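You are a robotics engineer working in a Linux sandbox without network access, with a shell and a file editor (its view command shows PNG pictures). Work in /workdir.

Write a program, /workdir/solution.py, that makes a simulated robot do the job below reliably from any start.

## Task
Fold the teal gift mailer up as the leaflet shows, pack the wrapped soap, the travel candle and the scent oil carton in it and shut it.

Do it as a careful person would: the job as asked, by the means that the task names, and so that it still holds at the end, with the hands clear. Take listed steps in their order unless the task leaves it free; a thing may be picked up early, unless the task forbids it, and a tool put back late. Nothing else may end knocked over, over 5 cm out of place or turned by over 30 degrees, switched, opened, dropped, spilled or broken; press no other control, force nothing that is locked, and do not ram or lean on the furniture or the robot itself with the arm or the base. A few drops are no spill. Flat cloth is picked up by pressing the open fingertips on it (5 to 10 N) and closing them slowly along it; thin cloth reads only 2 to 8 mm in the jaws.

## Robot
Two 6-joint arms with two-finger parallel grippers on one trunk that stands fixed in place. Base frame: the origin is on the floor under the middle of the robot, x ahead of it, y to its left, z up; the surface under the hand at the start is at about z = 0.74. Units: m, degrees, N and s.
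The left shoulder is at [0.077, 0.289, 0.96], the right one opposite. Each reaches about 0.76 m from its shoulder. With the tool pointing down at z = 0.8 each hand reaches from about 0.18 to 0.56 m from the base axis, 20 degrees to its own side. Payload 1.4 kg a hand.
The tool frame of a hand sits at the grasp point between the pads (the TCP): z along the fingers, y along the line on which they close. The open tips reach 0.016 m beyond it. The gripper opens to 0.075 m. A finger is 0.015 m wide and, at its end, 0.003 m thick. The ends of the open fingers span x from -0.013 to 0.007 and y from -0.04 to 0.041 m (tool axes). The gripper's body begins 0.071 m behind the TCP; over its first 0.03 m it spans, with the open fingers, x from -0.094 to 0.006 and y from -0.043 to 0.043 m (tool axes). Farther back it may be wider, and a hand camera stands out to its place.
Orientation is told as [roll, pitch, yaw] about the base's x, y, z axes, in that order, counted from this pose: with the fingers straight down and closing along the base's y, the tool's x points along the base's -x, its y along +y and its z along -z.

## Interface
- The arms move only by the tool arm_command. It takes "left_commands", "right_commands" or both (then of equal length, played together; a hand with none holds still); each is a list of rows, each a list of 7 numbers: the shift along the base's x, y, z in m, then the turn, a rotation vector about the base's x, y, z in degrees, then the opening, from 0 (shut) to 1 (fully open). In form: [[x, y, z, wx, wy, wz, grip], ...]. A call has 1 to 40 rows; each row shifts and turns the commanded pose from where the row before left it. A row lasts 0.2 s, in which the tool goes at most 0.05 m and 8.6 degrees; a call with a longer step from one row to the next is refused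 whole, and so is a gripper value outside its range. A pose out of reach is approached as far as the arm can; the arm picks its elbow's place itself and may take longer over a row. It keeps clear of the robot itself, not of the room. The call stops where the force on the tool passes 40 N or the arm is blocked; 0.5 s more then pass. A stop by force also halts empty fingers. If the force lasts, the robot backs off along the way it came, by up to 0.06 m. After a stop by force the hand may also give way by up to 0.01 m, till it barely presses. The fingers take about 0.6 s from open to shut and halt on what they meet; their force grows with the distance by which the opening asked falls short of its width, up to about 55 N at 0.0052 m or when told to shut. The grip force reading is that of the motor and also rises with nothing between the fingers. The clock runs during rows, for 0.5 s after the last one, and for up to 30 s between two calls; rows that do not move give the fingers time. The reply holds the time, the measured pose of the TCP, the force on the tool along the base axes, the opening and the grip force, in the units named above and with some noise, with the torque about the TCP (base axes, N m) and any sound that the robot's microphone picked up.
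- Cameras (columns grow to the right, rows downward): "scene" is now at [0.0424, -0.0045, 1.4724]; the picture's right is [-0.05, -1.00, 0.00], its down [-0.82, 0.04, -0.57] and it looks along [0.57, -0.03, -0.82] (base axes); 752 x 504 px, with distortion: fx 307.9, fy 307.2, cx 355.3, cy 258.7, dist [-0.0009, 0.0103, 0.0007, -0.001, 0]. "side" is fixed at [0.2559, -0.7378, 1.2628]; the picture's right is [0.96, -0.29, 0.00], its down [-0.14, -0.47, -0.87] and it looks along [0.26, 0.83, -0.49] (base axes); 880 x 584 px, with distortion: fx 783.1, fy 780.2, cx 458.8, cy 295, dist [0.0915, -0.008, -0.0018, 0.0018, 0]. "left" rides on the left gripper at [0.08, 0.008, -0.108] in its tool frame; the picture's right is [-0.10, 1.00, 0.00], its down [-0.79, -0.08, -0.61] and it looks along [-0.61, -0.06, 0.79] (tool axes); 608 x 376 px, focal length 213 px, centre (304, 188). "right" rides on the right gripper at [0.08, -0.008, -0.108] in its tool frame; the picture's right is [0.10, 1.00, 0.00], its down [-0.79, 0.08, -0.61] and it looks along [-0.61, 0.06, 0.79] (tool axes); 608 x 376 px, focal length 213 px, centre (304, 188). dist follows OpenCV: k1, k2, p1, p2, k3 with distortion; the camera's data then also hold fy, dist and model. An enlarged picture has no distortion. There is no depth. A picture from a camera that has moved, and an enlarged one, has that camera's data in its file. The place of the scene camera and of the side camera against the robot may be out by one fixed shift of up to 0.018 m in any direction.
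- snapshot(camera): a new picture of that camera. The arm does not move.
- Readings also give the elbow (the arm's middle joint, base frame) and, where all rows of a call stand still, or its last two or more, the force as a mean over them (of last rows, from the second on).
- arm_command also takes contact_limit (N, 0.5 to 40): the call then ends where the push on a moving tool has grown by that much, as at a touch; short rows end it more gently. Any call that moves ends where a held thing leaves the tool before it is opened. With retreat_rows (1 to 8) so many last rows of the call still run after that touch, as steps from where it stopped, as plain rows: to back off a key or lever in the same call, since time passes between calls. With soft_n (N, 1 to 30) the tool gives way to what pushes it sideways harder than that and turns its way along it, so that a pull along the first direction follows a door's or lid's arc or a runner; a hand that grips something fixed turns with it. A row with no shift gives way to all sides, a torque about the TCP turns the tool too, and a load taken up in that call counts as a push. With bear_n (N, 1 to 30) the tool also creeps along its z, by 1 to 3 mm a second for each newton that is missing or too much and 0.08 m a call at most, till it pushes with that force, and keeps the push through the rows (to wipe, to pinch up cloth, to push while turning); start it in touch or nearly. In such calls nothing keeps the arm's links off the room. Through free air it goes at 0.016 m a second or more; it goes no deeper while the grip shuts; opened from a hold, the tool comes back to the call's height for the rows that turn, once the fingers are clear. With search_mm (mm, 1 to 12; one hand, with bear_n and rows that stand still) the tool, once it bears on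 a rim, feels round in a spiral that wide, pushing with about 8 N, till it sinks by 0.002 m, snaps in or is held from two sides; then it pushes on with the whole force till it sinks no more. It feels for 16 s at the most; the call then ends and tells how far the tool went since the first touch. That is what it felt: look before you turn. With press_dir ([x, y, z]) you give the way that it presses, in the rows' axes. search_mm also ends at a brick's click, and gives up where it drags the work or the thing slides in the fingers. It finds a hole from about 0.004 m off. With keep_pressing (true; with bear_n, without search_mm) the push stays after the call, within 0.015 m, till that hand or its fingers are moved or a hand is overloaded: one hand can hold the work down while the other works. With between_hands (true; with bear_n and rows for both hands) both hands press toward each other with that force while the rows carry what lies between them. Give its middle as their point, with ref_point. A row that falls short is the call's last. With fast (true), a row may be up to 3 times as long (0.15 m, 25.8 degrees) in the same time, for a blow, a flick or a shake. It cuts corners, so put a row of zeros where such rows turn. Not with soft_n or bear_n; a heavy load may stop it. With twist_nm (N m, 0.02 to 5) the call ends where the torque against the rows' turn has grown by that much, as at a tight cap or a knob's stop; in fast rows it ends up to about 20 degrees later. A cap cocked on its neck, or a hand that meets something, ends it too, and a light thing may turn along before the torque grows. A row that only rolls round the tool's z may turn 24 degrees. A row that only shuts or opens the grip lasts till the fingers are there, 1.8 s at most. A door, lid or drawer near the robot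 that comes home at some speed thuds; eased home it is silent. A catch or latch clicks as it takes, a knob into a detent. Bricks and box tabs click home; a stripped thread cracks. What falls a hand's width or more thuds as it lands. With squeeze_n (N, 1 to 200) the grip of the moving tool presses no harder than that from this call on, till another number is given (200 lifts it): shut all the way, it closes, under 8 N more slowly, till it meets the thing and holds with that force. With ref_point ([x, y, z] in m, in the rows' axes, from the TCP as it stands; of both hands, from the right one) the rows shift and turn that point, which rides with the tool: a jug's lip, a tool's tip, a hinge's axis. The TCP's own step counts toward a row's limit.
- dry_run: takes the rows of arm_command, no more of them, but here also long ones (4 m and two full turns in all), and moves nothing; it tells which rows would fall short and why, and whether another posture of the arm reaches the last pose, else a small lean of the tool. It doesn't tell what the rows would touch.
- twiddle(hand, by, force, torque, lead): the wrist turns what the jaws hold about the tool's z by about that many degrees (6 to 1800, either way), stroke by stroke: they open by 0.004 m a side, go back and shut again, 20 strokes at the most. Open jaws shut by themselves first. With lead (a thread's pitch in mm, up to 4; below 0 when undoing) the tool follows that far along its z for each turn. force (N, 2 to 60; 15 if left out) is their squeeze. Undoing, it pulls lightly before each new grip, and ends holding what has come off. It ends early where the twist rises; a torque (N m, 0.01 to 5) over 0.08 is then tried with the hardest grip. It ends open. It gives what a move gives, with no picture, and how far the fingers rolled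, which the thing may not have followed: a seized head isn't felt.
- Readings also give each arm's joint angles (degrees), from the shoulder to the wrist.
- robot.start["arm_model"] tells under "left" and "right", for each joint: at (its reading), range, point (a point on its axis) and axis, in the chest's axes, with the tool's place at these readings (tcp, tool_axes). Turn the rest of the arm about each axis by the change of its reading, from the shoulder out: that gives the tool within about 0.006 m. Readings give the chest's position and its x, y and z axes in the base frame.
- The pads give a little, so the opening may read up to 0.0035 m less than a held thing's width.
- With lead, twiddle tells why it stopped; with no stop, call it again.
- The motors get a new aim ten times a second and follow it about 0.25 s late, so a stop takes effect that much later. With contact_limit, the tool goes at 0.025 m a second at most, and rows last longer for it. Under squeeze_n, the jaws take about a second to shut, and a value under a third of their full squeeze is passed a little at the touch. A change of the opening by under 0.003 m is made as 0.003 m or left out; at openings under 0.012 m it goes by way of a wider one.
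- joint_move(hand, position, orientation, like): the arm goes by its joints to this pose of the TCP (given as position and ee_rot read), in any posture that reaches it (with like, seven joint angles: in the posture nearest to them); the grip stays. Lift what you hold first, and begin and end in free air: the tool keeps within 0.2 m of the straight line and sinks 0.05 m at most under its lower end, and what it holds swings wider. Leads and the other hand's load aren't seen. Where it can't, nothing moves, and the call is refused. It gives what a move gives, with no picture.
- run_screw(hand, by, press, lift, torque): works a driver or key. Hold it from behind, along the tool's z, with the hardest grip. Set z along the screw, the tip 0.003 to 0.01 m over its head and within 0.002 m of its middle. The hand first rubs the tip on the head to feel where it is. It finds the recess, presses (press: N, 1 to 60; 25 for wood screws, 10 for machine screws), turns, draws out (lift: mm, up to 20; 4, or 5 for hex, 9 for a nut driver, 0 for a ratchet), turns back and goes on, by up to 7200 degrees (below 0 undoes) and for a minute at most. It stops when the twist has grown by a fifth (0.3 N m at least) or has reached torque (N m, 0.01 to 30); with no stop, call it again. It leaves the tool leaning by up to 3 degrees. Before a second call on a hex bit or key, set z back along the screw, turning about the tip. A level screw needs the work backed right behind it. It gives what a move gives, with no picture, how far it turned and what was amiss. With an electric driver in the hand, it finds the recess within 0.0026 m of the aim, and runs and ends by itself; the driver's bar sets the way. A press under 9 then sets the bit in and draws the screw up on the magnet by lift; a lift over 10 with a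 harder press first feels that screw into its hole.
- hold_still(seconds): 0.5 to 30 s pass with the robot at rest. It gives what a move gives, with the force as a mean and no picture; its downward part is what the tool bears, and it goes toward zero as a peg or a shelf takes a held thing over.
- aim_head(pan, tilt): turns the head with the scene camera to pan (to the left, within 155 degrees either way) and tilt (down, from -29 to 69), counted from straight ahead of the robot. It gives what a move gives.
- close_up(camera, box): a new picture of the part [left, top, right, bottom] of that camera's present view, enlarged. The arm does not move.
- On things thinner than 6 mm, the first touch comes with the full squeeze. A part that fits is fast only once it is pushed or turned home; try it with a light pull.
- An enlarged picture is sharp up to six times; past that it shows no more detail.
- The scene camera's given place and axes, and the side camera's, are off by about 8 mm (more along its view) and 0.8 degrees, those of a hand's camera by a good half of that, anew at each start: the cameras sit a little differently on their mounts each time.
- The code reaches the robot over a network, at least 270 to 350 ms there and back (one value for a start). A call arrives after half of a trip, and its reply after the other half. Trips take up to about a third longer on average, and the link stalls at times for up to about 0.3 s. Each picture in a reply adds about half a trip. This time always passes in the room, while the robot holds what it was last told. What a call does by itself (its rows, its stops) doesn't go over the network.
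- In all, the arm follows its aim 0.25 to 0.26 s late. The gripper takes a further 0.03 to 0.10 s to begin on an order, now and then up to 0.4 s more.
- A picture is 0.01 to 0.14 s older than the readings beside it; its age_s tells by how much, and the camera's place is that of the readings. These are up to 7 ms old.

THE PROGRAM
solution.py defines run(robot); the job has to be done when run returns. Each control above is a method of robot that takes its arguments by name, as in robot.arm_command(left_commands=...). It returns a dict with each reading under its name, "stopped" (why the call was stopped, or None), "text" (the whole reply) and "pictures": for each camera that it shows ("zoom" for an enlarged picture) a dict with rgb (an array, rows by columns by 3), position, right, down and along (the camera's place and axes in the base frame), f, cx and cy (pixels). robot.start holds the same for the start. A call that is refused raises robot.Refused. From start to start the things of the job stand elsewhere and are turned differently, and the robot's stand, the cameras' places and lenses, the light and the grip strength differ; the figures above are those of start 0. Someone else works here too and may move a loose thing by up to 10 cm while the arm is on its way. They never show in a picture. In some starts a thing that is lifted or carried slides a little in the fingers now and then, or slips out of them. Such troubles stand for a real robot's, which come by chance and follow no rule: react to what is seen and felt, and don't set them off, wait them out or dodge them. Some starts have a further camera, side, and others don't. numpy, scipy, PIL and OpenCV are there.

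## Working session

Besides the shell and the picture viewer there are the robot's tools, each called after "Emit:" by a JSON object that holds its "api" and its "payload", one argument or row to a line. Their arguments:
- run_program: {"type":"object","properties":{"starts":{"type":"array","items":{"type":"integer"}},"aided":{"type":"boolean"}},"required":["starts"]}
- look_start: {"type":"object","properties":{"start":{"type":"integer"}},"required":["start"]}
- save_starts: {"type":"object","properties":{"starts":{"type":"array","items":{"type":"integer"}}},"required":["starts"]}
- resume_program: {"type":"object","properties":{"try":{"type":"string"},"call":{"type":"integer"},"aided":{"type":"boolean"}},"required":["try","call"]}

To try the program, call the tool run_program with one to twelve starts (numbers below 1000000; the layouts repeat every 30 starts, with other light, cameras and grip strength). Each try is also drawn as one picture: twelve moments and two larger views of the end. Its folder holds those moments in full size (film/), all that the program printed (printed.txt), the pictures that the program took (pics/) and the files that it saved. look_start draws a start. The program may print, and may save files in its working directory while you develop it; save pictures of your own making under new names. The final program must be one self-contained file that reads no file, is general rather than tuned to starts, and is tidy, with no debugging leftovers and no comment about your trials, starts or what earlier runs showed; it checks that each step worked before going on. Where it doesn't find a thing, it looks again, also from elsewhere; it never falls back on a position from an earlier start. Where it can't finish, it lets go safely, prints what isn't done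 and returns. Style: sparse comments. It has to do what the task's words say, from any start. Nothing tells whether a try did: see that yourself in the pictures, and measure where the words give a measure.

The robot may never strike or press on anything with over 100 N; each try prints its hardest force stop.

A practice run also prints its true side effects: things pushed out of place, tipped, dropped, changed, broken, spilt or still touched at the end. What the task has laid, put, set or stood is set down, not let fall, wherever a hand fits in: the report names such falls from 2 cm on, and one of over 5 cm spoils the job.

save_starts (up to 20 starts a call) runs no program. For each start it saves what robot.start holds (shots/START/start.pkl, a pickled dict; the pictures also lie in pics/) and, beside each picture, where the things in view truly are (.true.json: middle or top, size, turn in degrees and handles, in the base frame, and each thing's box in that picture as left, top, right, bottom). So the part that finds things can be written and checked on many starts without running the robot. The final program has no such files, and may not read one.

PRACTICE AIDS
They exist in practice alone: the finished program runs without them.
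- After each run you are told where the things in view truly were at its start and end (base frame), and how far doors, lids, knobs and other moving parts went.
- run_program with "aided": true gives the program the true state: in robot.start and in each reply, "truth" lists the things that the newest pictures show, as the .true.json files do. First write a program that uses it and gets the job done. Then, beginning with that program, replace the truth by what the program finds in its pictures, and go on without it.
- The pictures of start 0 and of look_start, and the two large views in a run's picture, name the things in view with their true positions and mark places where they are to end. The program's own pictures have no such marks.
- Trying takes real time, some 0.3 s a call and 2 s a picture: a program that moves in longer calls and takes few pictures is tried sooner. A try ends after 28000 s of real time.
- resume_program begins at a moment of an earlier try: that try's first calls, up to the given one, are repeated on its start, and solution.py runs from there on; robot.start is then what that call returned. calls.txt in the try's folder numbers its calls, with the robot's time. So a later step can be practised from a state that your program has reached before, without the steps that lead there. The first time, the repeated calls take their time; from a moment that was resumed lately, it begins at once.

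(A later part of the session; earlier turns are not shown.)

```bash
cd /workdir && wc -l src/*.py && cat src/a.py src/b.py src/c.py
```

```text
   57 src/a.py
  169 src/b.py
   77 src/base0.py
  106 src/c.py
  183 src/d.py
   72 src/dev.py
   70 src/e.py
  106 src/f.py
  118 src/g.py
   81 src/h.py
   46 src/kin0.py
 1085 total
"""Fold the gift mailer, pack the three goods and shut it.

Lengths are in mm, angles in degrees, forces in N. The mailer's own frame has its origin on
the table under the middle of the base, X toward the lid and Y to the left.
"""
import cv2
import numpy as np
from scipy.ndimage import map_coordinates
from scipy.spatial.transform import Rotation

TABLE = 740.0
LEFT, RIGHT = 1, -1
SIDES = (LEFT, RIGHT)
NAME = {LEFT: 'left', RIGHT: 'right'}
EX, EY, EZ = np.eye(3)
DOWN = np.diag([-1.0, 1.0, -1.0])


class GiveUp(Exception):
    """The job cannot be carried on."""


def vec(*values):
    return np.array(values, float)


def sin(angle):
    return np.sin(np.radians(angle))


def cos(angle):
    return np.cos(np.radians(angle))


def unit(v):
    return np.asarray(v, float) / np.linalg.norm(v)


def wrap(angle, period=360):
    return (angle + period / 2) % period - period / 2


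def turn(axis, angle):
    """Rotation matrix about a unit axis."""
    x, y, z = axis
    k = np.array([[0, -z, y], [z, 0, -x], [-y, x, 0]])
    return np.eye(3) + sin(angle) * k + (1 - cos(angle)) * k @ k


def from_rotvec(v):
    return Rotation.from_rotvec(v, degrees=True).as_matrix()


def to_rotvec(rot):
    return Rotation.from_matrix(rot).as_rotvec(degrees=True)


# ---------------------------------------------------------------- arms

JOINTS = [0, 1, 3, 4, 5, 6]
STIFFNESS = np.radians([80e3, 80e3, 80e3, 10e3, 10e3, 10e3])  # N mm per degree
FRICTION = vec(400, 600, 600, 80, 80, 80)  # N mm
GIVE = 0.08  # how much the links yield under load, as a share of what the motors show
TIP = vec(-2.5, 0, 16)  # middle of the fingers' end, in the tool frame
FULL_GAP = 75.0


class Arm:
    """Kinematics of one arm: as the motors read it, and as it truly stands."""

    def __init__(self, start, side):
        model = start['arm_model'][NAME[side]]
        chest = np.array(start['chest position'])
        self.side = side
        self.zero = np.array(model['at'])[JOINTS]
        self.range = np.array(model['range'])[JOINTS]
        self.points = 1e3 * (np.array(model['point'])[JOINTS] + chest)
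        self.axes = [unit(a) for a in np.array(model['axis'])[JOINTS]]
        self.tcp = 1e3 * (np.array(model['tcp']) + chest)
        self.tool = Rotation.from_matrix(np.array(model['tool_axes']).T).as_matrix()
        self.offsets, self.shift = np.zeros(6), np.zeros(3)
        self.lens_turn, self.lens_shift = np.zeros(3), np.zeros(3)

    def read(self, q):
        """Fingertip, tool axes, Jacobian (per degree) and joint places for these joint angles."""
        rot, move, axes, points = np.eye(3), np.zeros(3), [], []
        for axis, point, angle in zip(self.axes, self.points, q - self.zero):
            axes.append(rot @ axis)
            points.append(rot @ point + move)
            step = turn(axis, angle)
            move = move + rot @ (point - step @ point)
            rot = rot @ step
        axes, points = np.array(axes), np.array(points)
        tip = rot @ (self.tcp + self.tool @ TIP) + move
        jacobian = np.vstack([np.radians(np.cross(axes, tip - points).T), axes.T])
        return tip, rot @ self.tool, jacobian, points

    def true(self, q):
        tip, rot, jacobian, points = self.read(q + self.offsets)
        return tip + self.shift, rot, jacobian, points + self.shift

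    def solve(self, model, tip, rot, q):
        """Joint angles at which the model comes nearest to a pose, and by how much it misses."""
        q, scale = np.array(q, float), vec(1, 1, 1, 4, 4, 4)
        for _ in range(30):
            at, axes, jacobian, _ = model(q)
            error = scale * np.r_[tip - at, to_rotvec(rot @ axes.T)]
            if abs(error).max() < 0.01:
                break
            jacobian = scale[:, None] * jacobian
            step = np.linalg.solve(jacobian.T @ jacobian + 1e-3 * np.eye(6), jacobian.T @ error)
            q = np.clip(q + step * min(1, 25 / abs(step).max()), *self.range.T)
        return q, abs(error).max()

    def guess(self, tip):
        out = tip - self.points[0]
        swing = -self.side * np.degrees(np.arctan2(out[1], out[0]))
        return vec(swing, 35, 90, 40, 90, swing)

    def margin(self, tip, rot):
        """How comfortably a pose is reached, roughly in degrees; negative if it is not."""
        q, miss = self.solve(self.true, tip, rot, self.guess(tip))
        if miss > 0.5:
            return -miss / 5
        points = self.true(q)[3]
        upper, lower = points[2] - points[1], points[3] - points[2]
        bend = np.degrees(np.arccos(unit(upper) @ unit(lower)))
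        body = [tip + rot @ p for p in ([105, 0, -140], [-42, 0, -110], [-42, 0, -210])] + [points[3]]
        slab = min(max(p[0] - 167, p[2] - 893) - r for p, r in zip(body, (25, 65, 40, 45)))
        pole = min(np.hypot(*p[:2]) for p in body) - 130
        return min((q - self.range[:, 0]).min(), (self.range[:, 1] - q).min(), bend - 15, slab / 2, pole / 2)


class Way:
    """A waypoint: true fingertip place, tool axes, finger gap, and the load to exert there."""

    def __init__(self, tip, rot, gap=0.0, force=(0, 0, 0), moment=(0, 0, 0)):
        self.tip, self.rot, self.gap = np.array(tip, float), rot, gap
        self.force, self.moment = np.array(force, float), np.array(moment, float)


class Hands:
    """Moves both hands by true poses, and keeps track of what the robot was told."""

    def __init__(self, robot):
        self.robot = robot
        self.state = dict(robot.start)
        self.arms = {s: Arm(robot.start, s) for s in SIDES}
        self.told = {s: self.reading(s) for s in SIDES}
        self.gaps = {s: self.gap(s) for s in SIDES}
        self.trims = {s: 1 for s in SIDES}

    def note(self, reply):
        self.state.update(reply)
        return reply

    def reading(self, side):
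        rot = Rotation.from_euler('xyz', self.state[NAME[side] + '_ee_rot'], degrees=True).as_matrix() @ DOWN
        return 1e3 * np.array(self.state[NAME[side] + '_position']) + rot @ TIP, rot

    def gap(self, side):
        return min(FULL_GAP, 1e3 * self.state[NAME[side] + '_finger_gap'])

    def joints(self, side):
        arm = self.arms[side]
        return arm.solve(arm.read, *self.reading(side), np.array(self.state[NAME[side] + '_joint angles'])[JOINTS])[0]

    def lag(self, side):
        arm, q = self.arms[side], self.joints(side)
        return q, arm.solve(arm.read, *self.told[side], q)[0] - q

    def pose(self, side):
        q, lag = self.lag(side)
        return self.arms[side].true(q - GIVE * lag)[:2]

    def tip(self, side):
        return self.pose(side)[0]

    def force(self, side):
        """What the fingertip exerts, from how far the soft joints lag behind their aim."""
        q, lag = self.lag(side)
        lever = np.degrees(self.arms[side].true(q)[2][:3].T)
        return np.linalg.lstsq(lever / FRICTION[:, None], STIFFNESS * lag / FRICTION, rcond=None)[0]

    def aim(self, side, way):
        """The pose to command so that the hand stands at the waypoint and exerts its force."""
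        arm = self.arms[side]
        q = arm.solve(arm.true, way.tip, way.rot, arm.guess(way.tip))[0]
        jacobian = arm.true(q)[2]
        torque = np.degrees(jacobian[:3].T) @ way.force + jacobian[3:].T @ way.moment
        return arm.read(q + (1 + GIVE) * torque / STIFFNESS)[:2]

    def move(self, paths, step=35.0, rest=0, **options):
        """Play a path (or one waypoint) for each hand named; False if the call ended early."""
        paths = {s: p if isinstance(p, list) else [p] for s, p in paths.items()}
        rows = {s: [] for s in paths}
        for i in range(max(map(len, paths.values()))):
            moves, count = {}, 1
            for s, path in paths.items():
                way = path[min(i, len(path) - 1)]
                (tip, rot), (tip0, rot0) = self.aim(s, way), self.told[s]
                shift, spin = tip - rot @ TIP - tip0 + rot0 @ TIP, to_rotvec(rot @ rot0.T)
                count = max(count, int(np.ceil(max(np.linalg.norm(shift) / step, np.linalg.norm(spin) / 8))))
                moves[s], self.told[s], self.gaps[s] = np.r_[shift / 1e3, spin], (tip, rot), way.gap
            for s in paths:
                rows[s] += [[*(moves[s] / count).tolist(), float(self.gaps[s] / FULL_GAP)]] * count
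        for s in paths:
            rows[s] += [[0.0] * 6 + [float(self.gaps[s] / FULL_GAP)]] * rest
        for i in range(0, len(next(iter(rows.values()))), 40):
            reply = self.note(self.robot.arm_command(
                **{NAME[s] + '_commands': rows[s][i:i + 40] for s in paths}, **options))
            if reply['stopped'] or any('out of reach' in key for key in reply):
                for s in paths:
                    self.told[s], self.trims[s] = self.reading(s), 0
                return False
        return True

    def trim(self, side):
        """With the hand at rest in free air, correct the record of what it was told."""
        (tip, rot), (told_tip, told_rot) = self.reading(side), self.told[side]
        self.trims[side] += 1
        share = max(1 / self.trims[side], 0.1)
        self.told[side] = (told_tip + share * (tip - told_tip),
                           from_rotvec(share * to_rotvec(rot @ told_rot.T)) @ told_rot)


# ---------------------------------------------------------------- the mailer

CARD = 2.5


class Panel:
    """A rigid piece of the blank. Its outline is given flat, and it folds up about its crease."""

    def __init__(self, parent, crease, outward, outline, creased, holes=()):
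        self.parent = parent
        self.crease = vec(*crease, CARD / 2)
        self.outward = vec(*outward, 0)
        self.axis = np.cross(self.outward, EZ)
        outline = np.array(outline, float)
        hull = cv2.convexHull(outline.astype('float32'))[:, 0].astype(float)
        sides = np.roll(hull, -1, 0) - hull
        self.normals = sides[:, ::-1] * [1, -1] / np.linalg.norm(sides, axis=1)[:, None]
        self.limits = (self.normals * hull).sum(1)
        self.outline = np.c_[outline, np.full(len(outline), CARD / 2)]
        marks = []
        for loop, sign in [(outline, 1)] + [(np.array(h, float), -1) for h in holes]:
            sign *= np.sign(cv2.contourArea(loop.astype('float32'), True))
            for i, (a, b) in enumerate(zip(loop, np.roll(loop, -1, 0))):
                length = np.linalg.norm(b - a)
                normal = sign * (b - a)[::-1] * [1, -1] / length
                count = int(length / 5) if length > 6 else 0
                cut = loop is not outline or i not in creased
                marks += [[*(a + (b - a) * (k + 0.5) / count), CARD / 2, *normal, 0, cut] for k in range(count)]
        self.marks = np.array(marks).reshape(-1, 7)


def both_halves(half):
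    return half + [(x, -y) for x, y in half[::-1]]


def make_panels():
    slots = [[(a * 17, b * 84.7), (a * 39.7, b * 84.7), (a * 39.7, b * 89.4), (a * 17, b * 89.4)]
             for a in (1, -1) for b in (1, -1)]
    panels = {
        'base': Panel(None, (0, 0), (1, 0), both_halves([(-54.1, 93.3), (54.1, 93.3)]), range(4), slots),
        'front': Panel('base', (-54.1, 0), (-1, 0), both_halves(
            [(-54.1, 91.1), (-108.7, 91.1), (-108.7, 10.8), (-103.3, 9.4), (-98.6, 3.5)]), (0, 8, 9)),
        'back': Panel('base', (54.1, 0), (1, 0), both_halves([(54.1, 91.1), (109.3, 91.1)]), range(4)),
        'lid': Panel('back', (108.7, 0), (1, 0), both_halves([(108.7, 83), (213.5, 83)]), range(4)),
        'tuck': Panel('lid', (212.3, 0), (1, 0), both_halves(
            [(212.3, 77.6), (239, 77.6), (248, 75.8), (255.3, 71), (260, 63.7), (261.8, 55)]), (11,))}
    ear = [(57.3, 89.8), (57.3, 136.3), (61, 140.2), (91.2, 140.2), (105.3, 115), (107, 89.8)]
    for side in SIDES:
        for name, parent, crease, outline, creased in (
                ('front ear', 'front', 89.8, [(-x, y) for x, y in ear], (5,)),
                ('back ear', 'back', 89.8, ear, (5,)),
                ('outer', 'base', 93.3, [(55.3, 93.3), (55.3, 149.5), (-55.3, 149.5), (-55.3, 93.3)], (1, 3)),
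                ('top', ('outer', side), 148.2, [(51, 148.2), (51, 156.3), (-51, 156.3), (-51, 148.2)], (1, 3)),
                ('inner', ('top', side), 155.1, [
                    (51, 155.1), (48.4, 208.8), (38.5, 208.8), (17.5, 208.8), (-17.5, 208.8), (-38.5, 208.8),
                    (-48.4, 208.8), (-51, 155.1)], (2, 4, 7)),
                ('wing', 'lid', 81.7, [
                    (111.3, 81.7), (112.5, 90), (116, 97), (121.5, 104.5), (130, 112.5), (141.5, 120),
                    (155.3, 128.3), (190.6, 128.3), (206.7, 81.7)], (8,))):
            panels[name, side] = Panel(
                parent, (0, side * crease), (0, side), [(x, side * y) for x, y in outline], creased)
    return panels


PANELS = make_panels()


class Mailer:
    """Where the mailer lies (x, y, heading) and how far each crease is folded."""

    def __init__(self, place, angles=None):
        self.place = np.array(place, float)
        self.angles = dict(angles or {name: 0.0 for name in PANELS})

    def folded(self, changes):
        return Mailer(self.place, {**self.angles, **changes})

    @property
    def rot(self):
        return turn(EZ, self.place[2])

    def at(self, *point):
        return vec(*self.place[:2], TABLE) + self.rot @ vec(*point)

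    def way(self, *direction):
        return self.rot @ vec(*direction)

    def local(self, point):
        return (point - self.at(0, 0, 0)) @ self.rot

    def frames(self):
        """For each panel, the rotation and shift that take its flat outline into the room."""
        frames = {'base': (self.rot, self.at(0, 0, 0))}
        for name, panel in PANELS.items():
            if panel.parent:
                rot, shift = frames[panel.parent]
                fold = turn(panel.axis, self.angles[name])
                frames[name] = rot @ fold, shift + rot @ (panel.crease - fold @ panel.crease)
        return frames


def carried_by(name):
    """A panel and all that hangs on it."""
    return [name] + [n for child, p in PANELS.items() if p.parent == name for n in carried_by(child)]
```

```bash
cd /workdir && cat src/d.py src/e.py src/f.py
```

```text
# ---------------------------------------------------------------- pictures


class View:
    """A picture with its camera."""

    def __init__(self, picture):
        self.rgb = picture['rgb'].astype('float32')
        self.rot = Rotation.from_matrix(np.c_[picture['right'], picture['down'], picture['along']]).as_matrix()
        self.eye = 1e3 * np.array(picture['position'])
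        self.f, self.centre = picture['f'], vec(picture['cx'], picture['cy'])
        self.size = vec(*self.rgb.shape[1::-1])
        red, green, blue = cv2.GaussianBlur(self.rgb, (0, 0), 0.8).transpose(2, 0, 1)
        self.teal = ((green + blue) / 2 - red > 0.2 * green + 3) & (green > 0.8 * blue)
        wood = (red > green) & (green > 1.1 * blue) & (red > np.percentile(red, 70))
        # This mix of colours is zero both on the table and on the card's dark cut edges.
        self.card = green - red * (np.median(green[wood] / red[wood]) if wood.sum() > 100 else 0.82)

    def project(self, points):
        seen = (points - self.eye) @ self.rot
        return self.centre + self.f * seen[..., :2] / np.maximum(seen[..., 2:], 1e-3)

    def shows(self, pixels, border=3):
        return ((pixels > border) & (pixels < self.size - 1 - border)).all(-1)

    def from_above(self, height, low, high, cell):
        """The picture as a map of a level plane: rows run along x, columns along y."""
        x, y = np.meshgrid(np.arange(low[0], high[0], cell), np.arange(low[1], high[1], cell), indexing='ij')
        return self.project(np.stack([x, y, np.full(x.shape, height)], -1)).astype('float32')


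def sample(image, pixels, order=1):
    return map_coordinates(image, [pixels[..., 1], pixels[..., 0]], order=order, mode='nearest')


def first_hits(frames, eye, points):
    """For the rays from the eye through the points: how far along (1 at the point) each panel is met."""
    hits = np.full((len(PANELS), len(points)), np.inf)
    for row, (name, panel) in zip(hits, PANELS.items()):
        rot, shift = frames[name]
        origin, rays = (eye - shift) @ rot, (points - eye) @ rot
        share = (CARD / 2 - origin[2]) / np.where(abs(rays[:, 2]) < 1e-9, 1e-9, rays[:, 2])
        inside = ((origin[:2] + share[:, None] * rays[:, :2]) @ panel.normals.T < panel.limits).all(1)
        row[inside & (share > 0)] = share[inside & (share > 0)]
    return hits


def outline_marks(mailer, view, names=PANELS):
    """Points on those panel edges that should show, with the direction off the card in the picture."""
    frames, order = mailer.frames(), list(PANELS)
    points, outs, faces, cuts, owners = [], [], [], [], []
    for name in names:
        (rot, shift), marks = frames[name], PANELS[name].marks
        middle = marks[:, :3] @ rot.T + shift
        face = np.sign((view.eye - middle) @ rot[:, 2])[:, None] * rot[:, 2]
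        points.append(middle + face * CARD / 2)
        outs.append(marks[:, 3:6] @ rot.T)
        faces.append(face)
        cuts.append(marks[:, 6] > 0)
        owners.append(np.full(len(marks), order.index(name)))
    points, outs, faces, cuts, owners = map(np.concatenate, (points, outs, faces, cuts, owners))
    pixels = view.project(points)
    along = view.project(points + 0.1 * np.cross(faces, outs)) - pixels
    normals = along[:, ::-1] * [1, -1] / (np.linalg.norm(along, axis=1)[:, None] + 1e-12)
    spread = ((view.project(points + 0.1 * outs) - pixels) * normals).sum(1) * 10
    normals *= np.sign(spread)[:, None]
    rim = ((view.project(points - CARD * faces) - pixels) * normals).sum(1)
    depth = (points - view.eye) @ view.rot[:, 2]
    hidden = first_hits(frames, view.eye, points)
    hidden[owners, np.arange(len(points))] = np.inf
    beyond = points + np.c_[normals, np.zeros(len(points))] @ view.rot.T * np.maximum(2.5, 2 * depth / view.f)[:, None]
    bare = np.isinf(first_hits(frames, view.eye, beyond)).all(0)
    keep = (view.shows(pixels) & (depth > 30) & (hidden.min(0) > 1 - 1 / np.maximum(depth, 1))
            & (abs(spread) * depth / view.f > 0.12) & (bare | cuts & (rim > 0.6)))
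    return points[keep], pixels[keep], normals[keep], owners[keep]


def edge_strength(view, pixels, normals, offsets):
    """How sharply the card ends at each offset (in pixels, half a pixel apart) from each mark."""
    steps = np.arange(offsets[0] - 1.5, offsets[-1] + 1.1, 0.5)
    places = pixels[:, None] + steps[:, None] * normals[:, None]
    card = sample(view.card, places)
    return (card[:, 1:-4] - card[:, 5:]) / (abs(card[:, :-5]) + 15) * sample(view.teal, places[:, :-5], 0), card


def match_edges(view, pixels, normals, reach):
    """For each mark, how far off the card's edge is found, and whether it is found at all."""
    offsets = np.arange(-reach - 0.5, reach + 0.6, 0.5)
    strength, card = edge_strength(view, pixels, normals, offsets)
    drop = (card[:, 1:-4] - card[:, 5:]) * (strength > 0.1)
    best = np.argmax(drop * np.exp(-0.4 * (offsets / reach) ** 2), 1)
    found = (best > 0) & (best < len(offsets) - 1)
    rows, best = np.arange(len(best)), np.clip(best, 1, len(offsets) - 2)
    a, b, c = (drop[rows, best + k] for k in (-1, 0, 1))
    fine = np.clip(0.5 * (a - c) / np.minimum(a - 2 * b + c, -1e-6), -1, 1)
    return offsets[best] + 0.5 * fine, found & (strength[rows, best] > 0.14)


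def fit_edges(mailer, view, reaches, camera=None, place=None, creases=None):
    """Draw the model onto the card's edges. The arguments give the leeway of the camera (degrees, mm),
    of the mailer's place and of the creases. Returns the share and the number of marks that fit."""
    creases, order = creases or {}, list(PANELS)
    leeway = np.r_[np.repeat(camera or (), 3), place or (), list(creases.values())]
    moved = np.zeros(len(leeway))
    for reach in reaches:
        points, pixels, normals, owners = outline_marks(mailer, view)
        if len(points) < 10:
            return 0.0, 0
        misses, found = match_edges(view, pixels, normals, reach)
        seen = (points - view.eye) @ view.rot
        pull = np.c_[normals, -(normals * seen[:, :2]).sum(1) / seen[:, 2]] * view.f / seen[:, 2:] @ view.rot.T
        columns, frames = [], mailer.frames()
        if camera:
            columns += [*-np.radians(np.cross(points - view.eye, pull)).T, *-pull.T]
        if place:
            columns += [*pull.T[:2], np.radians(np.cross(points - mailer.at(0, 0, 0), pull)[:, 2])]
        for name in creases:
            (rot, shift), panel = frames[name], PANELS[name]
            lever = np.cross(points - (rot @ panel.crease + shift), pull) @ rot @ panel.axis
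            columns.append(np.radians(lever) * np.isin(owners, [order.index(n) for n in carried_by(name)]))
        jacobian, step = np.array(columns).T, np.zeros(len(leeway))
        prior = (max(0.7, reach / 3) / leeway) ** 2
        for _ in range(5):
            weights = found / (1 + ((misses - jacobian @ step) / max(0.6, reach / 5)) ** 2)
            step = np.linalg.solve(jacobian.T @ (jacobian * weights[:, None]) + np.diag(prior),
                                   jacobian.T @ (weights * misses) - prior * moved)
        good = found & (abs(misses - jacobian @ step) < 1.2)
        moved += step
        if camera:
            view.rot, view.eye, step = from_rotvec(step[:3]) @ view.rot, view.eye + step[3:6], step[6:]
        if place:
            mailer.place, step = mailer.place + step[:3], step[3:]
        for name, change in zip(creases, step):
            mailer.angles[name] += change
    return good.mean(), int(good.sum())


def find_blank(view):
    """The flat blank's rough place, and how well its shape fits there."""
    cell, low = 5, vec(-100, -600)
    grid = view.from_above(TABLE, low, (1100, 900), cell)
    teal = cv2.remap(view.teal.astype('float32'), grid, None, cv2.INTER_LINEAR)
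    best = (-1, None)
    for heading in range(-180, 180, 4):
        shape = np.zeros((121, 121), 'uint8')
        for panel in PANELS.values():
            corners = (panel.outline @ turn(EZ, heading).T)[:, 1::-1] / cell + 60
            cv2.fillPoly(shape, [np.round(corners * 16).astype('int32')], 1, shift=4)
        weights = ((2.0 * shape - cv2.dilate(shape, np.ones((9, 9)))) / shape.sum()).astype('float32')
        _, score, _, (column, row) = cv2.minMaxLoc(cv2.matchTemplate(teal, weights, cv2.TM_CCORR))
        best = max(best, (score, (*(low + cell * (vec(row, column) + 60)), heading)))
    return Mailer(best[1]), best[0]


def slide_onto_card(mailer, view, reach=60):
    """Turn a camera that is some degrees out till the model roughly covers the card in its picture."""
    shape = np.zeros(view.teal.shape, 'uint8')
    for name, (rot, shift) in mailer.frames().items():
        corners = PANELS[name].outline @ rot.T + shift
        if ((corners - view.eye) @ view.rot[:, 2]).min() > 15:
            cv2.fillPoly(shape, [np.round(view.project(corners)).astype('int32')], 1)
    lit = view.rgb.max(2) > 0.4 * np.percentile(view.rgb, 80)
    evidence = np.pad(np.where(view.teal, 1, -1.0 * lit).astype('float32'), reach)
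    spot = cv2.minMaxLoc(cv2.matchTemplate(evidence, shape.astype('float32') - 0.5, cv2.TM_CCORR))[3]
    right, down = np.degrees((vec(*spot) - reach) / view.f)
    view.rot = view.rot @ from_rotvec([down, -right, 0])


def find_fingertip(rgb, pixel, reach=26):
    """The top of the dark finger whose tip is expected near this pixel."""
    left, top = np.round(pixel - reach).astype(int)
    patch = cv2.resize(rgb[top:top + 2 * reach + 12, left:left + 2 * reach].max(2), None, fx=4, fy=4)
    dark = patch < (np.percentile(patch[-40:], 8) + np.median(patch[:40])) / 2
    count, labels, stats, _ = cv2.connectedComponentsWithStats(dark.astype('uint8'))
    if count < 2:
        return None
    rows, columns = np.nonzero(labels == 1 + np.argmax(stats[1:, 4]))
    near = rows < rows.min() + 6
    if rows.min() == 0 or np.ptp(columns[near]) > 40:
        return None
    return vec(left, top) + (vec(columns[near].mean(), rows.min() - 0.5) + 0.5) / 4 - 0.5


# ---------------------------------------------------------------- calibration

FINGER_CORNER = vec(6.5, 2.0, 16) - TIP  # the corner of a finger that its camera sees uppermost


class Sighting:
    """One picture of the flat blank from a hand, with the arm's readings."""

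    def __init__(self, picture, q, reading, gap):
        self.view, self.q, self.gap = View(picture), q, gap
        tip, rot = reading
        self.lens = rot.T @ self.view.rot, (self.view.eye - tip) @ rot

    def mount(self, arm):
        return self.lens[0] @ from_rotvec(arm.lens_turn), self.lens[1] + arm.lens_shift

    def expected(self, arm):
        (tip, rot, _, _), (lens_rot, lens_at) = arm.true(self.q), self.mount(arm)
        return rot @ lens_rot, tip + rot @ lens_at

    def fingertip(self, arm, sign):
        lens_rot, lens_at = self.mount(arm)
        seen = (FINGER_CORNER * [1, sign, 1] + sign * self.gap / 2 * EY - lens_at) @ lens_rot
        return self.view.centre + self.view.f * seen[:2] / seen[2]

    def misfit(self, arm):
        rot, eye = self.expected(arm)
        tip_in_camera = -self.lens[1] @ self.lens[0]
        return np.r_[to_rotvec(self.view.rot @ rot.T) / 0.15,
                     (self.view.eye - eye + (self.view.rot - rot) @ tip_in_camera) / 0.7]


def fit_arm(arm, sightings, fingertips=()):
    """Joint offsets, base shift and camera mount that explain the pictures. Returns the misfit of each."""
    leeway = np.r_[1.5, 0.7, 0.7, 3, 3, 3, [15] * 3, [0.5] * 3, [5] * 3]

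    def misfits(x):
        arm.offsets, arm.shift, arm.lens_turn, arm.lens_shift = np.split(x * leeway, [6, 9, 12])
        return np.concatenate([s.misfit(arm) for s in sightings] + [x] + [
            (s.fingertip(arm, sign) - pixel) / 0.3 for s, sign, pixel in fingertips])

    x = np.r_[arm.offsets, arm.shift, arm.lens_turn, arm.lens_shift] / leeway
    for tolerance in (1e3, 10, 3, 3):
        errors = misfits(x)
        jacobian = np.array([(misfits(x + 1e-4 * e) - errors) / 1e-4 for e in np.eye(len(x))]).T
        weights = (1 + (errors / tolerance) ** 2) ** -0.5
        x = x - np.linalg.lstsq(jacobian * weights[:, None], errors * weights, rcond=None)[0]
    misfits(x)
    return [abs(s.misfit(arm)).max() for s in sightings]


def find_fingertips(arm, sightings):
    found = []
    for signs, group in (((0,), [s for s in sightings if s.gap < 3]), (SIDES, [s for s in sightings if s.gap > 70])):
        if len(group) > 1:
            rgb = np.max([s.view.rgb for s in group], 0)
            found += [(group[0], sign, find_fingertip(rgb, group[0].fingertip(arm, sign))) for sign in signs]
    return [f for f in found if f[2] is not None]


def locate_camera(arm, sighting, mailer, rough):
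    """Find the hand's camera against the blank; False if the picture does not tell."""
    view = sighting.view
    view.rot, view.eye = sighting.expected(arm)
    if rough:
        slide_onto_card(mailer, view)
    share, count = fit_edges(mailer, view, [20, 20, 16, 12, 8, 6, 4, 3, 2, 2], camera=(3, 15))
    return share > 0.4 and count > 90


# ---------------------------------------------------------------- looking and moving about

# Where a hand looks at the blank from: along its reach, across it, height; lean back, lean aside, roll.
LOOKOUTS = [(-40, 0, 170, 10, 0, 0), (-60, 60, 110, 35, 25, 50), (20, 40, 70, 10, 35, -70),
            (-110, 0, 80, 42, 0, 0), (-20, -50, 90, 25, -30, -60), (-60, -40, 100, 15, -25, 75),
            (0, 0, 130, 20, 10, 30), (-70, 20, 120, 25, -10, -30)]


def posture(back=0.0, aside=0.0, roll=0.0):
    """Tool axes for a hand that leans toward -X and toward +Y, with its jaws turned from Y by roll."""
    along = -unit([-np.tan(np.radians(back)), np.tan(np.radians(aside)), 1])
    across = unit(np.cross(turn(EZ, roll) @ EY, along))
    return np.c_[across, np.cross(along, across), along]


class Station:
    """The robot at its table: both hands, the head's camera and what is known of the mailer."""

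    def __init__(self, robot):
        self.robot, self.hands = robot, Hands(robot)
        self.mailer = self.scene = None
        self.head_turn, self.head_shift = np.eye(3), np.zeros(3)

    def home(self, side):
        return Way((250, 460 if side == LEFT else -420, 920), DOWN)

    def park(self, *sides):
        self.hands.move({s: self.home(s) for s in sides}, step=45)

    def corrected(self, picture):
        view = View(picture)
        view.rot, view.eye = self.head_turn @ view.rot, view.eye + self.head_shift
        return view

    def enlarge(self, points, border=30):
        """A close-up from the head's camera that takes in these points."""
        pixels, size = self.scene.project(np.array(points)), self.scene.size
        middle = (pixels.max(0) + pixels.min(0)) / 2
        half = size * np.clip(((np.ptp(pixels, axis=0) / 2 + border * self.scene.f / 800) / size).max(), 0.085, 0.5)
        middle = np.clip(middle, half, size - half)
        box = [int(v) for v in np.r_[middle - half, middle + half]]
        return self.corrected(self.robot.close_up(camera='scene', box=box)['pictures']['zoom'])

    def picture_of(self, mailer, border=30):
        return self.enlarge(np.vstack([PANELS[n].outline @ r.T + t for n, (r, t) in mailer.frames().items()]), border)

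    def survey(self):
        """Find the flat blank and set the head's camera right by it."""
        for pan in (6, 30, -20):
            self.hands.note(self.robot.aim_head(pan=pan, tilt=60))
            self.head_turn, self.head_shift = np.eye(3), np.zeros(3)
            self.scene = View(self.robot.snapshot(camera='scene')['pictures']['scene'])
            mailer, score = find_blank(self.scene)
            if score < 0.6:
                continue
            view = self.picture_of(mailer)
            rot, eye = view.rot, view.eye
            fit_edges(mailer, view, [20, 12, 8, 6], place=(20, 20, 5))
            share, count = fit_edges(mailer, view, [8, 5, 3, 2, 2], camera=(1, 10))
            if share > 0.7 and count > 200:
                self.mailer, self.head_turn, self.head_shift = mailer, view.rot @ rot.T, view.eye - eye
                return
        raise GiveUp('the flat mailer was not found')

    def lookout(self, side, spec, gap):
        arm, (along, across, height, back, aside, roll) = self.hands.arms[side], spec
        out = self.mailer.at(20, 0, 0) - arm.points[0]
        facing = turn(EZ, np.degrees(np.arctan2(out[1], out[0])))
        rot, distance = facing @ posture(back, side * aside, side * roll), np.hypot(*out[:2]) + along
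        for _ in range(12):
            tip = vec(*arm.points[0][:2], TABLE) + facing @ vec(distance, side * across, height)
            if arm.margin(tip, rot) > 5:
                return Way(tip, rot, gap)
            distance += 25 * np.sign(430 - distance)
        return None

    def calibrate_arm(self, side):
        """Learn how the arm truly stands from its own camera's pictures of the blank."""
        hands, arm, sightings = self.hands, self.hands.arms[side], []
        for i, spec in enumerate(LOOKOUTS):
            way = self.lookout(side, spec, 0.0 if i % 2 else FULL_GAP)
            if way is None or len(sightings) >= 6:
                continue
            hands.move({side: way}, step=45, rest=3)
            picture = hands.note(self.robot.snapshot(camera=NAME[side]))['pictures'][NAME[side]]
            hands.trim(side)
            sighting = Sighting(picture, hands.joints(side), hands.reading(side), hands.gap(side))
            if locate_camera(arm, sighting, self.mailer, rough=len(sightings) < 2):
                sightings.append(sighting)
                fit_arm(arm, sightings)
        self.park(side)
        fingertips = find_fingertips(arm, sightings)
        misfits = fit_arm(arm, sightings, fingertips)
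        say('calibrated', side, np.round(misfits, 1), len(fingertips), arm.offsets, arm.shift, arm.lens_shift)
        return len(fingertips) > 0 and sum(m < 5 for m in misfits) >= 5

    def calibrate(self):
        self.park(*SIDES)
        for _ in range(3):
            self.survey()
            sound = all(self.calibrate_arm(side) for side in SIDES)
            if sound and fit_edges(self.mailer, self.picture_of(self.mailer), [2], place=(0.1, 0.1, 0.1))[0] > 0.7:
                return
        raise GiveUp('the arms could not be calibrated')
```

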